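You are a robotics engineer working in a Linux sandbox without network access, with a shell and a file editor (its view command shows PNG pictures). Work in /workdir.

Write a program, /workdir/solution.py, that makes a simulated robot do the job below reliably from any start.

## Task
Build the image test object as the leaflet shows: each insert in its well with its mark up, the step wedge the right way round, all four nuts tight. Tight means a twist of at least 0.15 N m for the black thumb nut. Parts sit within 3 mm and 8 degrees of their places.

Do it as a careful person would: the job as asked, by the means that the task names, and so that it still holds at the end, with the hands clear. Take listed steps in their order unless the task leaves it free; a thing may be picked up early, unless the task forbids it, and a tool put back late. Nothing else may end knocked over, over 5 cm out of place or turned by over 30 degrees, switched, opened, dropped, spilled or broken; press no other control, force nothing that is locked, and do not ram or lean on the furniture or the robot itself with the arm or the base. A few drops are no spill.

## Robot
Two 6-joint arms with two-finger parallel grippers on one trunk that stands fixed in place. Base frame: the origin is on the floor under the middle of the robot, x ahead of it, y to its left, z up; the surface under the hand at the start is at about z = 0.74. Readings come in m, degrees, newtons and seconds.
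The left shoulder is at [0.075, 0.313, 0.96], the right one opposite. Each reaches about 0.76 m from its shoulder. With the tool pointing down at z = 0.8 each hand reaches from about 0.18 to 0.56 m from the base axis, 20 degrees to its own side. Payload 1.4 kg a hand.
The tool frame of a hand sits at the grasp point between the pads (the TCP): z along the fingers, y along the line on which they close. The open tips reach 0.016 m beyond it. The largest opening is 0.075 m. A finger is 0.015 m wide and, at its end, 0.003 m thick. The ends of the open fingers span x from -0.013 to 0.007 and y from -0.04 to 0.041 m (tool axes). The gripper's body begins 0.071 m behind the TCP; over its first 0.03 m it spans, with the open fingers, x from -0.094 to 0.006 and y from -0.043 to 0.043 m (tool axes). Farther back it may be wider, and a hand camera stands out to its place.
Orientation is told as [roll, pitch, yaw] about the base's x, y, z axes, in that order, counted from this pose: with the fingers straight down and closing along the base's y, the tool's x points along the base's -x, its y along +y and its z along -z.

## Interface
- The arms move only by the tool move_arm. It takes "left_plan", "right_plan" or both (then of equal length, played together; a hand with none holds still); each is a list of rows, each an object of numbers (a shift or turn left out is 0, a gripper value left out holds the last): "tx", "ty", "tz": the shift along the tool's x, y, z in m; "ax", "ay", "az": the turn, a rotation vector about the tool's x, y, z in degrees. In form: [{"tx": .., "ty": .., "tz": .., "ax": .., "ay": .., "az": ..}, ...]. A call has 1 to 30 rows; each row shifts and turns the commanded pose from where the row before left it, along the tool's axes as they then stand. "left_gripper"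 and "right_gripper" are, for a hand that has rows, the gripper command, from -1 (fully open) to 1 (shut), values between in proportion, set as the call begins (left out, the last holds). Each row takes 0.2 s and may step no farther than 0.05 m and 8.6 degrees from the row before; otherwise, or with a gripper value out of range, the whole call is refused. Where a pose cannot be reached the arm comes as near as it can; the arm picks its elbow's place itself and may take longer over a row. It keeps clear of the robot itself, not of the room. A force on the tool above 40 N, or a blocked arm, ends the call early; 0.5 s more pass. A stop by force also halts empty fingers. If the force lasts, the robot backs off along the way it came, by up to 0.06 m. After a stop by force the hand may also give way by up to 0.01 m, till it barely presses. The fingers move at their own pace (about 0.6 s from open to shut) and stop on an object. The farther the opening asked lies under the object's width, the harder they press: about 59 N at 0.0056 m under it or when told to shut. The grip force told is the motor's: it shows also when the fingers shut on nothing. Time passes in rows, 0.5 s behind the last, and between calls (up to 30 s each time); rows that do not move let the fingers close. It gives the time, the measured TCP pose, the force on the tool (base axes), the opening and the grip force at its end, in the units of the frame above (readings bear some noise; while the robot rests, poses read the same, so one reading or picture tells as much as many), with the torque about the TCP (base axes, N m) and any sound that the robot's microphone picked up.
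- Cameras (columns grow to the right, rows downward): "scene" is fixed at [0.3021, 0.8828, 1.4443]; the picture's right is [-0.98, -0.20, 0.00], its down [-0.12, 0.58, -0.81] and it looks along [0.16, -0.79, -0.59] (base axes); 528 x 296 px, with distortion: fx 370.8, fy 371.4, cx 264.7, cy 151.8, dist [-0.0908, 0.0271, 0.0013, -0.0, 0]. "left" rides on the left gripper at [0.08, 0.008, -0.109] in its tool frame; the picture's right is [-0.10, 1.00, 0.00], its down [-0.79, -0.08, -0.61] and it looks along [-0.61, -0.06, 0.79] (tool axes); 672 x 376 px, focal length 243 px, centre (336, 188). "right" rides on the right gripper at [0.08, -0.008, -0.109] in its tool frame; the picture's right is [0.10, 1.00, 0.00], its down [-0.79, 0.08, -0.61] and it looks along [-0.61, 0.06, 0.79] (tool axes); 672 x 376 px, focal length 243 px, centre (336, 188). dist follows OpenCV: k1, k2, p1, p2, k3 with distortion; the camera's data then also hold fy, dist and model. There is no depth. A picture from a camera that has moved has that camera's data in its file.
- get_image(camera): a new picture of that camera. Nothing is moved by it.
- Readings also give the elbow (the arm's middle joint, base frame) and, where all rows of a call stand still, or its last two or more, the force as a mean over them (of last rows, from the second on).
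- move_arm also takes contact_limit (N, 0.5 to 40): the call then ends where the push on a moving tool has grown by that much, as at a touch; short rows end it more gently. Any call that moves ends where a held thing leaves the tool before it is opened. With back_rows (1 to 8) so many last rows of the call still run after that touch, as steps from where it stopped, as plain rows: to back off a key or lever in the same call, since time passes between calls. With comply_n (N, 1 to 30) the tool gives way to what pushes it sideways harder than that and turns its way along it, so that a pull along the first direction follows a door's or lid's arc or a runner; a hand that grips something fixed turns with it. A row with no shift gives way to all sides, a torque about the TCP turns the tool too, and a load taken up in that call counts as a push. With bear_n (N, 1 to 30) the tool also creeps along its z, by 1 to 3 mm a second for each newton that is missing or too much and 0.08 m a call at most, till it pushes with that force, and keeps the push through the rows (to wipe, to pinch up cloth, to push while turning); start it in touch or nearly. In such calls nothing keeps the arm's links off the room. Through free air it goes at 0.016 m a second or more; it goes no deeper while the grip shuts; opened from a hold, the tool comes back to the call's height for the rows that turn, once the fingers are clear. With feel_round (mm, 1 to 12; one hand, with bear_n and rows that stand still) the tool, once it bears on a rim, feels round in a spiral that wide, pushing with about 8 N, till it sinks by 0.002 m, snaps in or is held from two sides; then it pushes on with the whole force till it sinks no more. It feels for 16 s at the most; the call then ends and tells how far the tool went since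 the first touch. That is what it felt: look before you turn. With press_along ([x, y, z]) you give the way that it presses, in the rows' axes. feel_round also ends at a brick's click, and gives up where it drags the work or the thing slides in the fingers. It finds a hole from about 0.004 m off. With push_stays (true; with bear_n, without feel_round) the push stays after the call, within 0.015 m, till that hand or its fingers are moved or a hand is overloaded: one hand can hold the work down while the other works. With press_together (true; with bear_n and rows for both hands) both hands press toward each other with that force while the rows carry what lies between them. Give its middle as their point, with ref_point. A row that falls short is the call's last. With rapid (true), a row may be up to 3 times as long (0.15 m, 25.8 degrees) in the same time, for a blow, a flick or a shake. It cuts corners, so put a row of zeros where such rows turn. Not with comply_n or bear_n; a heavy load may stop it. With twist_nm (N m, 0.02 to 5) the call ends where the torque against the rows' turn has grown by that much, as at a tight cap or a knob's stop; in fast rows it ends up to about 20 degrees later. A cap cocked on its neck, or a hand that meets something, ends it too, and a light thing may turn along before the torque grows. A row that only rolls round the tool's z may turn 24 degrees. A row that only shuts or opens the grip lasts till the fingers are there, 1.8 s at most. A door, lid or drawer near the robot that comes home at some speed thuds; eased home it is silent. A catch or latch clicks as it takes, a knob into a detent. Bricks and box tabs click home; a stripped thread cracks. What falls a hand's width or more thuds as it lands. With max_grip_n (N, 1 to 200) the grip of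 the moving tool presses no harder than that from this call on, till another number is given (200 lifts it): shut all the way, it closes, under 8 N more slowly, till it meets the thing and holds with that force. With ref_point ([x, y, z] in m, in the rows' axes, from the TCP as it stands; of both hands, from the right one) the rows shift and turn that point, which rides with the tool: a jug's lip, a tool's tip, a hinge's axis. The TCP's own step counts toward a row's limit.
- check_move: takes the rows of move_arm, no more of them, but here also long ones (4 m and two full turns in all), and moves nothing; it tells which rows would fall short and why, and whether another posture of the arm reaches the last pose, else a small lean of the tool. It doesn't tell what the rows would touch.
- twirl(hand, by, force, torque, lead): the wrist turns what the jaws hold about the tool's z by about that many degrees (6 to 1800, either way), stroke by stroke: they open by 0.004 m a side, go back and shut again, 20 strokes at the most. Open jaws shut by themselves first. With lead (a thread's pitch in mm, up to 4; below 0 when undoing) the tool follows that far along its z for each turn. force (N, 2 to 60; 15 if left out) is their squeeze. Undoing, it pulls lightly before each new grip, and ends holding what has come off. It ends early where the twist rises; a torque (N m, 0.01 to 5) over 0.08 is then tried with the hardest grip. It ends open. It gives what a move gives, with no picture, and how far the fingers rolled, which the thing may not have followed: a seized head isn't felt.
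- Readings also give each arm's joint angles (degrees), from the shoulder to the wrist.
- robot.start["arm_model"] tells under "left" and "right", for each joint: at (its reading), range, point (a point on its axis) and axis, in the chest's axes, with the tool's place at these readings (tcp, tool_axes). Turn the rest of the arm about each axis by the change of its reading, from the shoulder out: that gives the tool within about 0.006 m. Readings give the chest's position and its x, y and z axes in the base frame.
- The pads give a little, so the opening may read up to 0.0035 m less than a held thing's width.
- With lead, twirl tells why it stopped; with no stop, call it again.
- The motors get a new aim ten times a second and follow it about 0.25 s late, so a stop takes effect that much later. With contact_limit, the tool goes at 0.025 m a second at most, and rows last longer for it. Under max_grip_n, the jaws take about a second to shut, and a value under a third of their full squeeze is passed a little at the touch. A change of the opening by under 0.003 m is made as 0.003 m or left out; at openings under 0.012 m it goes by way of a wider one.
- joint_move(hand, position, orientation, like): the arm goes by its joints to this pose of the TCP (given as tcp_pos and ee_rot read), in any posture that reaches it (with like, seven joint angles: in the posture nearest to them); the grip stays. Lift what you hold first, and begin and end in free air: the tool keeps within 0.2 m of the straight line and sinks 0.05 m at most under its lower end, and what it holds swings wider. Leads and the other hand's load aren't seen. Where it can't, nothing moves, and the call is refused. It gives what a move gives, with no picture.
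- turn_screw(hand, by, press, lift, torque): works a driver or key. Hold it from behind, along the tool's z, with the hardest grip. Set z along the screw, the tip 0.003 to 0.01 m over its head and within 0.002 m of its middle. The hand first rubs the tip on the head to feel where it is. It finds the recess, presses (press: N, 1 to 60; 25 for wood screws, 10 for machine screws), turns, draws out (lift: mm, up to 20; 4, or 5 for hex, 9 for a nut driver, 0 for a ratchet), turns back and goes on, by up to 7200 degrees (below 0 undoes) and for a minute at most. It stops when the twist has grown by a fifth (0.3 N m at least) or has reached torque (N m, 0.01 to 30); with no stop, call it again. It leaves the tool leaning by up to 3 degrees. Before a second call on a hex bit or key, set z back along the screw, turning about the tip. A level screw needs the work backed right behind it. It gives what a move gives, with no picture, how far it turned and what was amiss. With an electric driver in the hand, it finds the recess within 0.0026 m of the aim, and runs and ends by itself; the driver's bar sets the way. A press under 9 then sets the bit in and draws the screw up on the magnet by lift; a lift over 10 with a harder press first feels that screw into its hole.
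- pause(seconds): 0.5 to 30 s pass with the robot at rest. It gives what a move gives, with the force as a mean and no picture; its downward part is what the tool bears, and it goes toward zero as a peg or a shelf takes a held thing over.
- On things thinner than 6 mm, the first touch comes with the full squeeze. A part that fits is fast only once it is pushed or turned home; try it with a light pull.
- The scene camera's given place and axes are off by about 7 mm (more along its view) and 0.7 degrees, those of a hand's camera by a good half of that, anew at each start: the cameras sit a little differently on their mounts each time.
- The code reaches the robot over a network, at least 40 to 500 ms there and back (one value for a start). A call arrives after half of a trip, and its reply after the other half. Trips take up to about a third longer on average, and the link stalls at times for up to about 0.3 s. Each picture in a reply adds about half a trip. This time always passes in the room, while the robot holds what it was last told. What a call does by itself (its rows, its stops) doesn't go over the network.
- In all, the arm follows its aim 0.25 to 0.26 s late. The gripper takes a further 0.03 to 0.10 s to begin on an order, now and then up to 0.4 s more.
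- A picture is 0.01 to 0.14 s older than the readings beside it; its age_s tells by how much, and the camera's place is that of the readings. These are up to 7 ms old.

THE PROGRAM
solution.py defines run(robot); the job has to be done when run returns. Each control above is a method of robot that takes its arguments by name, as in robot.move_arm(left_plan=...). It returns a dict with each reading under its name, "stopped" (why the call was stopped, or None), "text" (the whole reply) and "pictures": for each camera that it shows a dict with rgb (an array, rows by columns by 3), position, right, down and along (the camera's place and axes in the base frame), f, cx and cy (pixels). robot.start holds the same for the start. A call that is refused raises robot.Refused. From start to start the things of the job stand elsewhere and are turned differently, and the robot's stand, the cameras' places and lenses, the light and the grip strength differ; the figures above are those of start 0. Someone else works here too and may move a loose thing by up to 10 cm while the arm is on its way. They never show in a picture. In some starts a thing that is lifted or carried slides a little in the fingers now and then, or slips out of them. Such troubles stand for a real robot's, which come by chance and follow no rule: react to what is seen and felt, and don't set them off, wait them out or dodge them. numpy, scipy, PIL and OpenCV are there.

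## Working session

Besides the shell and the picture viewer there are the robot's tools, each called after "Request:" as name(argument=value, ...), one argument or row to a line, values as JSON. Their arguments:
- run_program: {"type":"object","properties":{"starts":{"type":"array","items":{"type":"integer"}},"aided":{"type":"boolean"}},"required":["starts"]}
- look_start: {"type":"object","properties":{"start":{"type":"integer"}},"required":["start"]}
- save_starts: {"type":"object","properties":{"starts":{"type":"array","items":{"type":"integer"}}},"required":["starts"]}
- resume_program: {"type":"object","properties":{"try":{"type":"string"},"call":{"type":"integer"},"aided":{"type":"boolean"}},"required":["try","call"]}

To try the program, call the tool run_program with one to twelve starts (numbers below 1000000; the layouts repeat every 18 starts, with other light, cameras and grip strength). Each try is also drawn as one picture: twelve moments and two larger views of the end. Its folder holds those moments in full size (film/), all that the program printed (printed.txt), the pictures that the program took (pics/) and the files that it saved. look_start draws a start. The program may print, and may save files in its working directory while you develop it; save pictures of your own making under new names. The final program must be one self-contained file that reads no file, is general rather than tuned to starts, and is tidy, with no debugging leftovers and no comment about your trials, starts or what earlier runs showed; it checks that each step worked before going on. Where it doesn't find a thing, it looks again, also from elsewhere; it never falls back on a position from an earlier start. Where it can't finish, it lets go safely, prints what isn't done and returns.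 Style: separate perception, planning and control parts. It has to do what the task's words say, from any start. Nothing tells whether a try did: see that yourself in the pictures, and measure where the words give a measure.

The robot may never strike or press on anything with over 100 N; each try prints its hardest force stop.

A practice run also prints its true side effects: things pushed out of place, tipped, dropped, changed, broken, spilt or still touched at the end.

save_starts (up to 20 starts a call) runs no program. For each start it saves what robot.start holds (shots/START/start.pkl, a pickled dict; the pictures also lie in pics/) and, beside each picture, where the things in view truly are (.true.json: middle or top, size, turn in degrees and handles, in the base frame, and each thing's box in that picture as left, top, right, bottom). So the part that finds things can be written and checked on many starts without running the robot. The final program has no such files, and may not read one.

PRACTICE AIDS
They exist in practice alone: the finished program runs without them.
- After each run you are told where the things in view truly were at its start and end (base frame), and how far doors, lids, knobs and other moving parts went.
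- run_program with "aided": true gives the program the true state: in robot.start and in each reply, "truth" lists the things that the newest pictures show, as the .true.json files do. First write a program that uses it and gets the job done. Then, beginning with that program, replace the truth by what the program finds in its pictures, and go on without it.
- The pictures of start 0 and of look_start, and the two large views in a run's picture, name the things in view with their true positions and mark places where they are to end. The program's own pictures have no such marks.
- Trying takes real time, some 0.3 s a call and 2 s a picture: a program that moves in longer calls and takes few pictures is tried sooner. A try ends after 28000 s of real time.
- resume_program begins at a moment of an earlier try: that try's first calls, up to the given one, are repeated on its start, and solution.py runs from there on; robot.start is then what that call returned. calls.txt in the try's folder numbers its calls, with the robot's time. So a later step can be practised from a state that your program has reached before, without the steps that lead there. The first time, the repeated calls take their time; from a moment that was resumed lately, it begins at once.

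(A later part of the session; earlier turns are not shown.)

```bash
cd /workdir; ls; wc -l src/*
```

```text
__pycache__
core0.py
dev.py
devlog.py
dl.py
kin.py
mont.py
pics
r
runs
shots
show.py
solution.py
src
start0
tmp
vis.py
      0 src/__pycache__
    180 src/a_geom.py
    198 src/b_edges.py
     81 src/c_plate.py
    304 src/d_parts.py
    181 src/e_bench.py
    139 src/f_model.py
    268 src/g_plan.py
   1351 total
```

```bash
cd /workdir; cat src/a_geom.py src/b_edges.py
```

```text
import copy
import functools
import itertools
import math

import cv2
import numpy as np
from scipy.optimize import least_squares

# ----------------------------------------------------------------------------
# Geometry and kinematics (metres, degrees, 4x4 poses)
# ----------------------------------------------------------------------------

UP = np.array([0.0, 0.0, 1.0])
TOOL_DOWN = np.diag([-1.0, 1.0, -1.0])
JOINTS = [0, 1, 3, 4, 5, 6]


def turn(vector):
    """Rotation matrix of a rotation vector in degrees."""
    return cv2.Rodrigues(np.radians(np.asarray(vector, float)))[0]


def turn_of(matrix):
    """Rotation vector, in degrees, of a rotation matrix."""
    skew = 0.5 * np.array([matrix[2, 1] - matrix[1, 2], matrix[0, 2] - matrix[2, 0],
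                           matrix[1, 0] - matrix[0, 1]])
    sine, cosine = np.linalg.norm(skew), 0.5 * (np.trace(matrix) - 1)
    if cosine < -0.9:
        return np.degrees(cv2.Rodrigues(np.ascontiguousarray(matrix))[0].ravel())
    return np.degrees(skew * (math.atan2(sine, cosine) / sine if sine > 1e-9 else 1.0))


def pose(position=(0, 0, 0), rotation=None):
    out = np.eye(4)
    out[:3, 3] = position
    if rotation is not None:
        out[:3, :3] = rotation
    return out


def flat_pose(x, y, z, yaw):
    return pose((x, y, z), turn((0, 0, yaw)))


def tool_pose(position, yaw=0.0, tilt=0.0):
    """Fingers down, camera looking along yaw, finger tips swung forward by tilt."""
    return pose(position, turn((0, 0, yaw)) @ turn((0, -tilt, 0)) @ TOOL_DOWN)


def levelled(frame, height):
    return flat_pose(*frame[:2, 3], height, yaw_of(frame))


def spun(frame, angle):
    """The frame turned about its own z."""
    return frame @ flat_pose(0, 0, 0, angle)


def inverse(frame):
    return pose(-frame[:3, :3].T @ frame[:3, 3], frame[:3, :3].T)


def apply(frame, points):
    return np.asarray(points, float) @ frame[:3, :3].T + frame[:3, 3]


def shifted(frame, shift):
    return pose(frame[:3, 3] + shift, frame[:3, :3])


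def nudged(frame, step):
    """The frame shifted by step[:3] and turned about its own origin by step[3:]."""
    return pose(frame[:3, 3] + step[:3], turn(step[3:6]) @ frame[:3, :3])


def difference(goal, frame):
    """The step that nudges frame onto goal."""
    return np.r_[goal[:3, 3] - frame[:3, 3], turn_of(goal[:3, :3] @ frame[:3, :3].T)]


def yaw_of(frame):
    return math.degrees(math.atan2(frame[1, 0], frame[0, 0]))


def lean_of(frame):
    return math.degrees(math.acos(np.clip(frame[2, 2], -1, 1)))


def apart(one, other):
    """The distance between two frames, seen from above."""
    return np.linalg.norm(one[:2, 3] - other[:2, 3])


def bearing(vector):
    return math.degrees(math.atan2(vector[1], vector[0]))


def heading(yaw):
    return np.array([math.cos(math.radians(yaw)), math.sin(math.radians(yaw)), 0.0])


def wrap(angle, period=360.0):
    return (angle + period / 2) % period - period / 2


def unit(vector):
    return vector / np.maximum(np.linalg.norm(vector, axis=-1, keepdims=True), 1e-12)


def orthonormal(matrix):
    left, _, right = np.linalg.svd(matrix)
    return left @ right


def box(xs, ys, zs):
    return np.array(list(itertools.product(xs, ys, zs)))


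def filled(corners, spacing=0.007):
    """Points all through a solid whose eight corners are in the order that box gives."""
    points = corners.reshape(2, 2, 2, 3)
    for axis in range(3):
        first, last = np.moveaxis(points, axis, 0)
        count = math.ceil(np.linalg.norm(last - first, axis=-1).max() / spacing) + 1
        points = np.linspace(first, last, count, axis=axis)
    return points.reshape(-1, 3)


class Chain:
    """The arm as its motors read it."""

    def __init__(self, start, hand):
        model = start["arm_model"][hand]
        chest = pose(start["chest position"], orthonormal(np.array(start["chest axes"]).T))
        self.zero = np.array(model["at"])[JOINTS]
        self.limits = np.array(model["range"])[JOINTS]
        self.points = apply(chest, np.array(model["point"])[JOINTS])
        self.axes = unit(np.array(model["axis"])[JOINTS]) @ chest[:3, :3].T
        self.tool = chest @ pose(model["tcp"], orthonormal(np.array(model["tool_axes"]).T))
        self.twists = np.zeros((6, 4, 4))
        for twist, axis, point in zip(self.twists, self.axes, self.points):
            twist[:3, :3] = np.cross(np.eye(3), axis)
            twist[:3, 3] = np.cross(point, axis)
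        self.twists2 = self.twists @ self.twists

    def links(self, joints):
        angles = np.radians(joints - self.zero)[:, None, None]
        frames = np.eye(4) + np.sin(angles) * self.twists + (1 - np.cos(angles)) * self.twists2
        for i in range(1, 6):
            frames[i] = frames[i - 1] @ frames[i]
        return frames

    def forward(self, joints):
        return self.links(joints)[5] @ self.tool

    def jacobian(self, joints):
        """Tool pose and its shift (m) and turn (degrees) for a degree of each joint."""
        frames = self.links(joints)
        tool = frames[5] @ self.tool
        axes = np.einsum("ijk,ik->ij", frames[:, :3, :3], self.axes)
        points = np.einsum("ijk,ik->ij", frames[:, :3, :3], self.points) + frames[:, :3, 3]
        levers = np.radians(tool[:3, 3] - points)
        shifts = axes[:, [1, 2, 0]] * levers[:, [2, 0, 1]] - axes[:, [2, 0, 1]] * levers[:, [1, 2, 0]]
        return tool, np.vstack([shifts.T, axes.T])

    def solve(self, goal, seed):
        """Joint angles for a tool pose, near the seed; None where there are none."""
        weights = np.array([200.0, 200, 200, 1, 1, 1])
        joints = np.array(seed, float)
        for _ in range(16):
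            tool, jacobian = self.jacobian(joints)
            error = difference(goal, tool) * weights
            if np.abs(error).max() < 1e-3:
                return joints
            jacobian = jacobian * weights[:, None]
            step = np.linalg.solve(jacobian.T @ jacobian + 1e-4 * np.eye(6), jacobian.T @ error)
            joints += step * min(1.0, 20 / np.abs(step).max())
            joints[2] = max(joints[2], 15.0)
        return None
from a_geom import *
# ----------------------------------------------------------------------------
# Perception: pictures, and fitting known shapes to their edges
# ----------------------------------------------------------------------------

GAMMA = 2.6
FAINT = 0.04
WHITE, BLACK, ANY = np.full(3, 1 / 3), np.full(3, -1 / 3), np.zeros(3)


class View:
    """A picture in linear light, with the pose of its camera."""

    def __init__(self, picture, camera, gains=(1, 1, 1)):
        linear = (picture["rgb"].astype(np.float32) / 255) ** GAMMA * np.float32(gains)
        self.image = cv2.GaussianBlur(linear, (0, 0), 0.7)
        self.camera = camera
        self.focal = picture["f"]
        self.centre = np.array([picture["cx"], picture["cy"]]) - 0.5
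        self.hidden = np.zeros(linear.shape[:2], np.uint8)

    @property
    def eye(self):
        return self.camera[:3, 3]

    def project(self, points):
        local = (points - self.eye) @ self.camera[:3, :3]
        return local[..., :2] / np.maximum(local[..., 2:], 1e-3) * self.focal + self.centre

    def rays(self, pixels):
        flat = (np.asarray(pixels, float) - self.centre) / self.focal
        return np.concatenate([flat, np.ones(flat.shape[:-1] + (1,))], -1) @ self.camera[:3, :3].T

    def on_level(self, pixels, height):
        rays = self.rays(pixels)
        return self.eye + rays * ((height - self.eye[2]) / np.minimum(rays[..., 2:], -1e-3))

    def without(self, solids, margin):
        """The same view with convex solids, each given by its corners, counted as hiding it."""
        mask = np.zeros_like(self.hidden)
        for corners in solids:
            corners = corners[(corners - self.eye) @ self.camera[:3, 2] > 0.02]
            if len(corners) > 2:
                hull = cv2.convexHull(np.round(self.project(corners)).astype(np.int32))
                cv2.fillConvexPoly(mask, hull, 1)
        view = copy.copy(self)
        view.hidden = self.hidden | cv2.dilate(mask, np.ones((2 * margin + 1,) * 2, np.uint8))
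        return view

    def from_above(self, grid):
        """Colours at a grid of points; not a number where they are out of sight."""
        pixels = self.project(grid)
        colours = sample(self.image, pixels)
        colours[sample(self.hidden, pixels, 1) > 0] = np.nan
        return colours


def level_grid(centre, half, cell, height):
    steps = np.arange(-round(half / cell), round(half / cell) + 1) * cell
    x, y = np.meshgrid(steps + centre[0], steps + centre[1])
    return np.dstack([x, y, np.full_like(x, height)])


def sample(image, pixels, outside=np.nan):
    grid = pixels.reshape(-1, pixels.shape[-2], 2).astype(np.float32)
    values = cv2.remap(image, grid, None, cv2.INTER_LINEAR, borderMode=cv2.BORDER_CONSTANT,
                       borderValue=(outside,) * 4)
    return values.reshape(pixels.shape[:-1] + image.shape[2:])


def edges(points, along, outward, colour):
    """Rows of edge points: place, direction, outward side, and the colour that drops outward.

    A colour of zeros stands for a change of any kind.
    """
    return np.hstack(np.broadcast_arrays(np.atleast_2d(points), along, outward, colour))


def spokes(count):
    angles = (np.arange(count) + 0.5) * 2 * math.pi / count
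    return np.c_[np.cos(angles), np.sin(angles), np.zeros(count)]


def circle_edges(centre, radius, colour, count=32):
    out = spokes(count)
    return edges(np.array(centre) + radius * out, np.cross(UP, out), out, colour)


def line_edges(start, end, outward, colour, spacing=0.003):
    start, end = np.array(start, float), np.array(end, float)
    count = max(1, round(np.linalg.norm(end - start) / spacing))
    steps = (np.arange(count)[:, None] + 0.5) / count
    return edges(start + steps * (end - start), unit(end - start), outward, colour)


def rectangle_edges(centre, half_x, half_y, colour, spacing=0.004):
    rows = []
    for sign in (1, -1):
        for out, along in (((sign * half_x, 0, 0), (0, half_y - 0.002, 0)),
                           ((0, sign * half_y, 0), (half_x - 0.002, 0, 0))):
            middle = np.add(centre, out)
            rows.append(line_edges(middle - along, middle + along, unit(np.array(out)), colour,
                                   spacing))
    return np.vstack(rows)


def cylinder_edges(eye, radius, bottom, top, colour, centre=(0, 0), count=40):
    """The outline of an upright cylinder as seen from eye."""
    centre = np.array([centre[0], centre[1], 0.0])
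    toward = (eye - centre) * (1, 1, 0)
    distance = max(np.linalg.norm(toward), 1e-6)
    facing = spokes(count) @ toward > radius
    lower = circle_edges(centre + bottom * UP, radius, colour, count)
    upper = circle_edges(centre + top * UP, radius, colour, count)
    rows = [lower[facing] if eye[2] > bottom else lower[~facing],
            upper[~facing] if eye[2] > top else upper[facing]]
    if distance > 1.2 * radius:
        for sign in (1, -1):
            out = heading(bearing(toward) + sign * math.degrees(math.acos(radius / distance)))
            side = centre + radius * out
            rows.append(line_edges(side + bottom * UP, side + top * UP, out, colour, 0.002))
    return np.vstack(rows)


class EdgeMatch:
    """Where the edges of a shape at a given pose are found in one view."""

    def __init__(self, view, shape, frame, reach):
        rows = shape(apply(inverse(frame), view.eye))
        points = apply(frame, rows[:, :3])
        pixels = view.project(points)
        keep = sample(view.hidden, pixels[None], 1)[0] == 0
        keep &= (points - view.eye) @ view.camera[:3, 2] > 0.03
        self.view, self.share = view, keep.mean()
        rows, points, pixels = rows[keep], points[keep], pixels[keep]
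        self.local, self.normals, self.found = rows[:, :3], pixels, pixels
        self.strength = np.zeros(len(rows))
        if not len(rows):
            return
        along = view.project(points + 1e-4 * rows[:, 3:6] @ frame[:3, :3].T) - pixels
        out = view.project(points + 1e-4 * rows[:, 6:9] @ frame[:3, :3].T) - pixels
        normals = unit(along[:, ::-1] * (1, -1))
        normals *= np.where((normals * out).sum(1) < 0, -1, 1)[:, None]
        offsets = np.arange(-reach - 1, reach + 1.01, 0.5)
        profiles = sample(view.image, pixels[:, None] + offsets[:, None] * normals[:, None])
        drops = np.nan_to_num(profiles[:, :-2] - profiles[:, 2:])
        colours = rows[:, 9:12]
        drops = np.where(colours.any(1)[:, None], np.einsum("nsc,nc->ns", drops, colours),
                         np.linalg.norm(drops, axis=2) / math.sqrt(3))
        offsets = offsets[1:-1]
        best = 1 + np.argmax((drops * np.exp(-0.5 * (offsets / reach) ** 2))[:, 1:-1], 1)
        index = np.arange(len(rows))
        before, peak, after = (drops[index, best + k] for k in (-1, 0, 1))
        bend = np.minimum(before - 2 * peak + after, -1e-9)
        shift = offsets[best] + np.clip(0.25 * (before - after) / bend, -0.5, 0.5)
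        level = np.nan_to_num(profiles[index, best + 1].mean(1), nan=1.0)
        valid = (peak >= before) & (peak >= after) & np.isfinite(profiles).all((1, 2))
        self.strength = np.where(valid, peak / (level + 0.01), 0)
        self.normals, self.found = normals, pixels + shift[:, None] * normals

    def misses(self, frame):
        """Distances in pixels from the found edges, and their slopes for a nudge of the frame."""
        view = self.view
        points = apply(frame, self.local)
        local = (points - view.eye) @ view.camera[:3, :3]
        flat = local[:, :2] / local[:, 2:]
        misses = ((flat * view.focal + view.centre - self.found) * self.normals).sum(1)
        slope = np.c_[self.normals, -(self.normals * flat).sum(1)] * view.focal / local[:, 2:]
        slope = slope @ view.camera[:3, :3].T
        return misses, np.c_[slope, np.radians(np.cross(points - frame[:3, 3], slope))]


class Fit:
    """The pose of a shape that best explains its edges in some views.

    spread holds the standard deviations of the guess (three shifts, three turns), in the axes
    of `axes`. support counts the edge points that agree with the result, and quality is their
    share of all that should show.
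    """

    def __init__(self, views, shape, guess, spread, reaches=(6, 4, 2.5, 2), start=None, axes=np.eye(3)):
        basis = np.kron(np.eye(2), axes)
        prior = basis @ np.diag(1 / np.square(spread)) @ basis.T
        self.pose = guess if start is None else start
        for reach in reaches:
            matches = [EdgeMatch(view, shape, self.pose, reach) for view in views]
            trust = np.clip(np.concatenate([m.strength for m in matches]) / FAINT - 0.5, 0, 1)
            for scale in (0.5 * reach, 0.3 * reach, 0.2 * reach, 0.2 * reach):
                misses, slopes = map(np.concatenate, zip(*(m.misses(self.pose) for m in matches)))
                weights = trust / (1 + (misses / scale) ** 2) / (0.3 + 0.1 * reach) ** 2
                self.information = slopes.T @ (slopes * weights[:, None]) + prior
                pull = prior @ difference(guess, self.pose) - slopes.T @ (weights * misses)
                self.pose = nudged(self.pose, np.linalg.solve(self.information, pull))
        self.matches, self.misses = matches, misses
        self.agree = trust * (np.abs(misses) < 0.8)
        self.support = self.agree.sum()
        self.quality = self.support / max(len(misses), 1)
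        self.deviation = np.sqrt(np.diag(np.linalg.inv(self.information)))
```

```bash
cd /workdir; cat src/c_plate.py src/d_parts.py
```

```text
from b_edges import *
# ----------------------------------------------------------------------------
# Perception: the pink plate (+x toward its slot, +y away from its chest wall side)
# ----------------------------------------------------------------------------

TABLE = 0.74
PLATE_TOP = 0.76
PLATE_HALF = np.array([0.1, 0.0675])
WELL_RADIUS, WELL_DEPTH = 0.0115, 0.01
WELLS = {(column, row): (-0.016 + 0.038 * column, 0.038 * row) for column in (-1, 0, 1) for row in (-1, 0, 1)}
SLOT, SLOT_HALF = (0.05925, 0.0), (0.00875, 0.03675)
STUDS = [(-0.086, -0.054), (0.086, 0.054), (-0.086, 0.054), (0.086, -0.054)]
STUD_RADIUS, STUD_HEIGHT = 0.003, 0.031
TABLE_COLOUR = np.array([0.72, 1.3, 0.98])
WORK_CENTRE = np.array([0.45, 0.0, PLATE_TOP])
PINK = (1, -0.3, 0)


def colour_gains(view):
    """White balance that gives the bare table its usual colour."""
    colours = view.from_above(level_grid(WORK_CENTRE - (0.1, 0, 0), 0.2, 0.005, TABLE))
    colours = colours[np.isfinite(colours).all(2)] + 1e-3
    shares = colours / colours.mean(1, keepdims=True)
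    greenness = shares[:, 1] - shares[:, 0]
    return np.float32(TABLE_COLOUR / np.median(shares[greenness >= np.percentile(greenness, 60)], 0))


def plate_shape(seats):
    """Edges of the plate's face and of the tops of the parts in these seats."""
    face = np.vstack([circle_edges((*well, 0), WELL_RADIUS, PINK, 24) for well in WELLS.values()]
                     + [rectangle_edges((*SLOT, 0), *SLOT_HALF, PINK)])
    face[:, 6:9] *= -1
    face = np.vstack([face, rectangle_edges((0, 0, 0), *PLATE_HALF, PINK)])
    posts = np.array([(x, y, STUD_RADIUS, STUD_HEIGHT) for x, y in STUDS]
                     + [post for seat in seats for post in seat.kind.posts(seat.frame)])
    tops = [seat.kind.top + np.r_[seat.frame[:3, 3], np.zeros(9)] for seat in seats]

    def shape(eye):
        sight = eye - face[:, :3]
        slope = (sight[:, :2] / sight[:, 2:])[:, None]
        offset = posts[:, :2] - face[:, None, :2]
        height = np.clip((offset * slope).sum(2) / (np.square(slope).sum(2) + 1e-9), 0, posts[:, 3])
        gaps = np.linalg.norm(offset - slope * height[..., None], axis=2) - posts[:, 2]
        return np.vstack([face[gaps.min(1) > 0.0015]] + tops)
    return shape


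def plate_template(cell, yaw, scale):
    x, y, _ = np.moveaxis(level_grid((0, 0), 0.135, cell, 0) @ turn((0, 0, yaw)) / scale, 2, 0)
    beyond = np.maximum(np.abs(x) - PLATE_HALF[0], np.abs(y) - PLATE_HALF[1])
    template = np.select([beyond < 0, beyond < 0.014], [1.0, -1.0])
    for well in WELLS.values():
        template[np.hypot(x - well[0], y - well[1]) < WELL_RADIUS] = -2
    template[(np.abs(x - SLOT[0]) < SLOT_HALF[0]) & (np.abs(y) < SLOT_HALF[1])] = -2
    return np.float32(template / scale)


def plate_guesses(view, centre, distance, yaws):
    """The likeliest poses of the plate within some distance of centre, best first."""
    cell = 0.003
    grid = level_grid(centre, distance + 0.135, cell, PLATE_TOP)
    red, green, blue = np.moveaxis(view.from_above(grid), 2, 0)
    pink = np.nan_to_num(np.tanh(((red - green) / (red + green + 0.01) - 0.07) / 0.06))
    pink[blue < 0.2 * red] = -1
    found = []
    for yaw in yaws:
        for scale in (0.9, 1.0, 1.1):
            template = plate_template(cell, yaw, scale)
            _, score, _, (column, row) = cv2.minMaxLoc(cv2.matchTemplate(pink, template, cv2.TM_CCORR))
            middle = grid[row + len(template) // 2, column + len(template) // 2]
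            found.append((score, flat_pose(*(view.eye + (middle - view.eye) / scale), yaw)))
    guesses = [guess for _, guess in sorted(found, key=lambda entry: -entry[0])[:4]]
    return guesses + [spun(guesses[0], 180)]


def fit_plate(view, seats, guesses, spread):
    """The best fit of the plate from some guesses; None if it does not show."""
    shape = plate_shape(seats)
    best = max((Fit([view], shape, guess, spread, (9, 7, 5, 4, 3, 2.5, 2, 2)) for guess in guesses),
               key=lambda fit: fit.support)
    return best if best.support > 90 and best.quality > 0.6 else None
from c_plate import *
# ----------------------------------------------------------------------------
# Perception: the kinds of loose part
# ----------------------------------------------------------------------------

TRAY_FLOOR = 0.744
CELL = 0.0015
GREY_HUE, TABLE_HUE, PLATE_HUE = (0.32, 0.355, 0.325), TABLE_COLOUR / 3, (0.45, 0.285, 0.265)


def likeness(colours, hue, tolerance):
    """How like a hue some colours are, whatever their brightness; 0 where out of sight."""
    shares = (colours + 5e-4) / (colours + 5e-4).sum(-1, keepdims=True)
    return np.nan_to_num(np.exp(-(np.linalg.norm(shares - np.float32(hue), axis=-1) / tolerance) ** 4))


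def prominence(light):
    """The logarithm of each cell's brightness over that of its surroundings."""
    levels = 40 * np.log(np.nan_to_num(light, nan=0.15) / 0.002 + 1)
    return (levels - cv2.medianBlur(np.uint8(np.minimum(levels, 255)), 41)) / 40


def whiteness(colours):
    return likeness(colours, GREY_HUE, 0.09) * np.clip(prominence(colours.min(2)) / 0.8, 0, 1)


def blackness(colours):
    return likeness(colours, GREY_HUE, 0.14) * np.clip(-prominence(colours.max(2)) / 0.8, 0, 1)


def peaks(score, least, most=14):
    """Cells whose score is the highest of their neighbourhood, best first."""
    rows, columns = np.nonzero((score == cv2.dilate(score, np.ones((15, 15), np.uint8))) & (score > least))
    return sorted(zip(rows, columns), key=lambda cell: -score[cell])[:most]


def ring_edges(centre, outer, inner, count):
    hole = circle_edges(centre, inner, BLACK, round(count * inner / outer) + 4)
    return np.vstack([circle_edges(centre, outer, WHITE, count), hole])


def floor_height(view, point):
    """The height of what a thing near this point stands on, by the colour around it."""
    around = view.from_above((point * (1, 1, 0) + TRAY_FLOOR * UP + 0.024 * spokes(24))[None])
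    votes = [likeness(around, hue, 0.06).sum() for hue in (GREY_HUE, TABLE_HUE, PLATE_HUE)]
    return (TRAY_FLOOR, TABLE, PLATE_TOP)[np.argmax(votes)]


class Kind:
    """What all kinds share. A part's frame is at half its height, with z up as it stands.

    symmetry is the turn after which it looks the same (0: any), width what the fingers span,
    grip how far over its foot they end, and top holds the edges that show once it is seated.
    """

    symmetry, weight, hue = 0, 0.0, GREY_HUE
    top = np.zeros((0, 12))

    def __init__(self, name, width, height, grip):
        self.name, self.width, self.height, self.grip = name, width, height, grip

    @property
    def span(self):
        """How far the part reaches from its middle."""
        return np.linalg.norm(self.corners[:, :2], axis=1).max()

    def takes(self, yaws):
        """Whether a hand at these yaws to the part can take it."""
        return np.ones(len(yaws), bool)

    def posts(self, frame):
        """Upright cylinders (x, y, radius, top) that hide what the part hides."""
        return []

    def with_mark(self, view, frame):
        """The frame turned to where the part's mark points."""
        return frame

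    def rivals(self, frame):
        """Poses that one view alone may confuse with this one."""
        return []


class Round(Kind):
    """A cylinder, perhaps with a bore and on a thin neck. contrast is how it differs from the ground."""

    def __init__(self, name, radius, height, grip, hue, contrast, bore=0.0, neck=0.0):
        super().__init__(name, 2 * radius, height, grip)
        self.radius, self.hue, self.contrast, self.bore, self.neck = radius, hue, np.array(contrast), bore, neck
        self.white = self.contrast.sum() > 0
        self.corners = np.vstack([radius * spokes(12) + end * UP * height / 2 for end in (-1, 1)])
        self.bulk = self.corners

    def shape(self, eye):
        half = self.height / 2
        rows = [cylinder_edges(eye, self.radius, self.neck - half, half, ANY if self.white else self.contrast)]
        if abs(eye[2]) - half > 0.25 * np.linalg.norm(eye):
            face = (0, 0, math.copysign(half, eye[2]))
            if eye[2] > 0:
                rows.append(self.top)
            if self.white:
                rows.append(ring_edges(face, self.radius, self.bore, 24))
            elif self.bore:
                rows.append(circle_edges(face, self.bore, BLACK, 10))
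        return np.vstack(rows)

    def patches(self, eye):
        """Points of the surface that face the eye, and their hues."""
        around, sight = spokes(24), unit(eye)
        side = [self.radius * out + UP * (self.neck / 2 + (self.height - self.neck) * share)
                for out in around[around @ sight > 0.35] for share in (-0.25, 0, 0.25)]
        end = [0.6 * self.radius * out + UP * math.copysign(self.height / 2, eye[2])
               for out in around if abs(sight[2]) > 0.35]
        end_hue = GREY_HUE if len(self.top) and eye[2] > 0 else self.hue
        return np.array(side + end), np.array([self.hue] * len(side) + [end_hue] * len(end))

    def blocks(self, frame):
        """The room that the part takes, as rows of x, y, yaw, half sizes, rounding and top."""
        axis, top = frame[:3, 2], apply(frame, self.corners)[:, 2].max()
        return [(*frame[:2, 3], bearing(axis), self.height / 2 * math.hypot(*axis[:2]), 0, self.radius, top)]

    def posts(self, frame):
        return [(*frame[:2, 3], self.radius, frame[2, 3] + self.height / 2)]

    def guesses(self, view, centre, distance):
        """For each spot that looks like this kind: poses that stand, and poses that have fallen."""
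        grid = level_grid(centre, distance, CELL, TRAY_FLOOR + self.height * (0.4 if len(self.top) else 0.8))
        colours = view.from_above(grid)
        evidence = (whiteness(colours) if self.white else blackness(colours) if self.hue == GREY_HUE
                    else likeness(colours, self.hue, 0.19))
        for cell in peaks(cv2.GaussianBlur(evidence, (0, 0), 0.7 * self.radius / CELL), 0.13):
            pixel = view.project(grid[cell])
            floor = floor_height(view, view.on_level(pixel, TRAY_FLOOR + 0.008))
            spot = view.on_level(pixel, floor + grid[0, 0, 2] - TRAY_FLOOR) * (1, 1, 0)
            away = 0.005 * unit((spot - view.eye) * (1, 1, 0))
            standing = [pose(spot + k * away + UP * (floor + self.height / 2)) for k in (0, 1, -1)]
            middle = view.on_level(pixel, floor + self.radius)
            fallen = [pose(middle, turn((0, 0, yaw)) @ turn((0, 90, 0))) for yaw in range(0, 360, 30)]
            yield standing, fallen + [frame @ pose(rotation=turn((180, 0, 0))) for frame in standing]


class Insert(Round):
    """An insert. The dark mark on its white label repeats so many times a turn, first at mark_yaw."""

    def __init__(self, name, hue, contrast, repeats=0, mark_yaw=0):
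        super().__init__(name, 0.011, 0.028, 0.014, hue, contrast)
        self.repeats, self.mark_yaw, self.symmetry = repeats, mark_yaw, repeats and 360 // repeats
        self.top = circle_edges((0, 0, self.height / 2), 0.0086, -self.contrast, 24)

    def with_mark(self, view, frame):
        if not self.repeats:
            return frame
        rings = np.linspace(0.0035, 0.0055, 5)[:, None, None] * spokes(60) + UP * self.height / 2
        light = sample(view.image, view.project(apply(frame, rings)), 0).sum((0, 2))
        wave = -light @ (spokes(60) @ (1, 1j, 0)) ** self.repeats
        return spun(frame, np.degrees(np.angle(wave)) / self.repeats - self.mark_yaw)


class Wedge(Kind):
    """The step wedge, with its high end toward its +y."""

    symmetry, weight = 360, 0.6
    treads = [(0.0144 * (step - 2), 0.002 + 0.003 * step) for step in range(5)]
    corners = box((-0.008, 0.008), (-0.036, 0.036), (-0.014, 0.014)) - np.outer([0, 1, 0, 0] * 2, 0.012 * UP)
    bulk = filled(corners)

    def takes(self, yaws):
        return yaws % 180 == 90

    def rivals(self, frame):
        return [spun(frame, flip) @ pose((0, 0.0144 * steps, 0)) for flip in (0, 180) for steps in range(-2, 3)]

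    def shape(self, eye):
        def across(y, z, side, colour):
            return line_edges((-0.006, y, z), (0.006, y, z), (0, side, 0), colour, 0.002)

        rows = [line_edges((side * 0.008, y - 0.006, z), (side * 0.008, y + 0.006, z), (side, 0, 0), ANY, 0.002)
                for y, z in self.treads for side in (1, -1)]
        rows += [across(-0.036, 0.002, -1, ANY), across(0.036, 0.014, 1, ANY)]
        for y, z in self.treads[1:]:
            if y - 0.0072 - eye[1] > 0.2 * np.linalg.norm(eye):
                rows += [across(y - 0.0072, z, -1, WHITE), across(y - 0.0072, z - 0.003, 1, WHITE)]
        return np.vstack(rows)

    def patches(self, eye):
        points = np.array([(x, y, z) for y, z in self.treads for x in (-0.004, 0.004)])
        return points, np.array([self.hue] * len(points))

    def blocks(self, frame):
        return [(*frame[:2, 3], bearing(frame[:3, 1]), 0.036, 0.008 + 0.006 * abs(frame[2, 0]), 0,
                 apply(frame, self.corners)[:, 2].max())]

    def posts(self, frame):
        return [(x, y, 0.01, z) for x, y, z in apply(frame, [(0, y, z) for y, z in self.treads])]

    def guesses(self, view, centre, distance):
        grid = level_grid(centre, distance + 0.05, CELL, TRAY_FLOOR + 0.022)
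        evidence = whiteness(view.from_above(grid)) ** 0.5
        yaws, scores = range(0, 180, 10), []
        for yaw in yaws:
            x, y, _ = np.moveaxis(np.abs(level_grid((0, 0), 0.048, CELL, 0) @ turn((0, 0, yaw))), 2, 0)
            bar = (x < 0.008) & (y < 0.036)
            rim = (x < 0.016) & (y < 0.046) & ~bar
            scores.append(cv2.filter2D(evidence, -1, np.float32(bar / bar.sum() - rim / rim.sum())))
        for cell in peaks(np.max(scores, 0), 0.2, 4):
            floor = floor_height(view, grid[cell])
            middle = view.on_level(view.project(grid[cell]), floor + 0.022) - 0.008 * UP
            yaw = yaws[np.argmax([score[cell] for score in scores])]
            yield [flat_pose(*middle, yaw + spin) for spin in (0, 8, -8, 180, 188, 172)], []


class Cover(Kind):
    """The clear cover, which shows only by the white rims of its holes and of its collar."""

    symmetry, weight, sheet = 180, 1.9, 0.006
    holes = np.array([(x, y, -0.0035) for x, y in STUDS])
    corners = box(*np.outer(PLATE_HALF, (-1, 1)), (-0.0095, -0.0035))
    bulk = filled(corners, 0.008)
    top = np.vstack([ring_edges(hole, 0.0083, 0.0037, 16) for hole in holes]
                    + [ring_edges((0, 0, 0.0095), 0.018, 0.013, 20)])

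    def takes(self, yaws):
        """Only so do the rims of two holes show while it is held."""
        return np.abs(wrap(yaws - 90, 180)) < 45

    def shape(self, eye):
        return self.top

    def patches(self, eye):
        points = np.vstack([hole + 0.006 * spokes(6) for hole in self.holes])
        return points, np.array([self.hue] * len(points))

    def blocks(self, frame):
        x, y, z = frame[:3, 3]
        return [(x, y, yaw_of(frame), *PLATE_HALF, 0, z - 0.0035), (x, y, 0, 0, 0, 0.018, z + 0.0095)]

    def posts(self, frame):
        return [(*frame[:2, 3], 0.018, frame[2, 3] + self.height / 2)]

    def guesses(self, view, centre, distance):
        grid = level_grid(centre, distance + 0.12, CELL, TRAY_FLOOR + self.sheet)
        evidence = whiteness(view.from_above(grid))
        score = cv2.GaussianBlur(evidence, (0, 0), 0.006 / CELL) - cv2.GaussianBlur(evidence, (0, 0), 0.012 / CELL)
        spots = np.array([grid[cell] for cell in peaks(score, 0.08, 24)]).reshape(-1, 3)
        found = []
        for first, second in itertools.permutations(spots, 2):
            for one, other in itertools.combinations(self.holes[:3], 2):
                if abs(np.linalg.norm(second - first) / np.linalg.norm(other - one) - 1) < 0.05:
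                    frame = flat_pose(0, 0, 0, bearing(second - first) - bearing(other - one))
                    frame = shifted(frame, (first + second) / 2 - apply(frame, (one + other) / 2))
                    collar = view.on_level(view.project(apply(frame, 0.0095 * UP)), grid[0, 0, 2])
                    marks = np.vstack([apply(frame, self.holes), collar + 0.0155 * spokes(6)])
                    cells = (marks - grid[0, 0])[None, :, :2] / CELL
                    holes, rim = sample(score, cells[:, :4], 0), sample(evidence, cells[:, 4:], 0)
                    found.append((np.minimum(holes, 0.15).sum() + 0.3 * rim.mean(), frame))
        yield [frame for _, frame in sorted(found, key=lambda entry: -entry[0])[:6]], []


BLUE = Insert("blue insert", (0.04, 0.21, 0.75), (-0.6, -0.4, 0), repeats=2, mark_yaw=45)
YELLOW = Insert("yellow insert", (0.6, 0.39, 0.01), (0, 0, -1), repeats=5)
GREEN = Insert("green insert", (0.05, 0.78, 0.17), (-0.5, 0, -0.5))
SPACER = Round("spacer", 0.008, 0.018, 0.006, GREY_HUE, WHITE, bore=0.0036)
NUT = Round("nut", 0.012, 0.014, 0.004, GREY_HUE, BLACK, bore=0.003, neck=0.0057)
PLUG = Round("red plug", 0.012, 0.022, 0.0135, (0.8, 0.11, 0.09), (0, -0.6, -0.4))
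WEDGE = Wedge("step wedge", 0.016, 0.028, 0.013)
COVER = Cover("cover", 0.036, 0.019, 0.0085)
KINDS = [BLUE, YELLOW, GREEN, PLUG, COVER, WEDGE, NUT, SPACER]


class Sighting:
    """A kind of part fitted to a view from a guess, and how well its edges and colours agree."""

    def __init__(self, view, kind, guess, spread, **options):
        fit = Fit([view], kind.shape, guess, spread, **options)
        self.view, self.kind, self.quality = view, kind, fit.quality
        self.pose = kind.with_mark(view, fit.pose) if lean_of(fit.pose) < 20 else fit.pose
        self.share = fit.matches[0].share
        points, hues = kind.patches(apply(inverse(fit.pose), view.eye))
        colours = view.from_above(apply(fit.pose, points)[None])[0]
        seen = np.isfinite(colours).all(1)
        tolerance = 0.1 if kind.hue == GREY_HUE else 0.22
        self.colour = likeness(colours[seen], hues[seen], tolerance).sum() / max(seen.sum(), 1)
        self.score = self.colour * (fit.support - 0.5 * (len(fit.misses) - fit.support))
        self.good = self.quality > 0.55 and self.colour > 0.7 and self.share > 0.45
        self.range = np.linalg.norm(fit.pose[:3, 3] - view.eye)


def best_sighting(view, kind, guesses, spread, **options):
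    sightings = [Sighting(view, kind, guess, spread, **options) for guess in guesses]
    return max(sightings, key=lambda sighting: (sighting.good, sighting.score), default=None)


def detect(view, kind, centre, distance, fallen=False):
    """All good sightings of a kind within about that distance of centre."""
    found = []
    for likely, unlikely in kind.guesses(view, centre, distance):
        best = best_sighting(view, kind, likely, [0.006, 0.006, 0.002, 0.3, 0.3, 6])
        if fallen and unlikely and not (best.good and best.quality > 0.8):
            other = best_sighting(view, kind, unlikely, [0.006, 0.006, 0.002, 0.3, 0.3, 20])
            if other.good and (not best.good or other.score > best.score):
                best = other
        if best and best.good:
            found.append(best)
    return found
```

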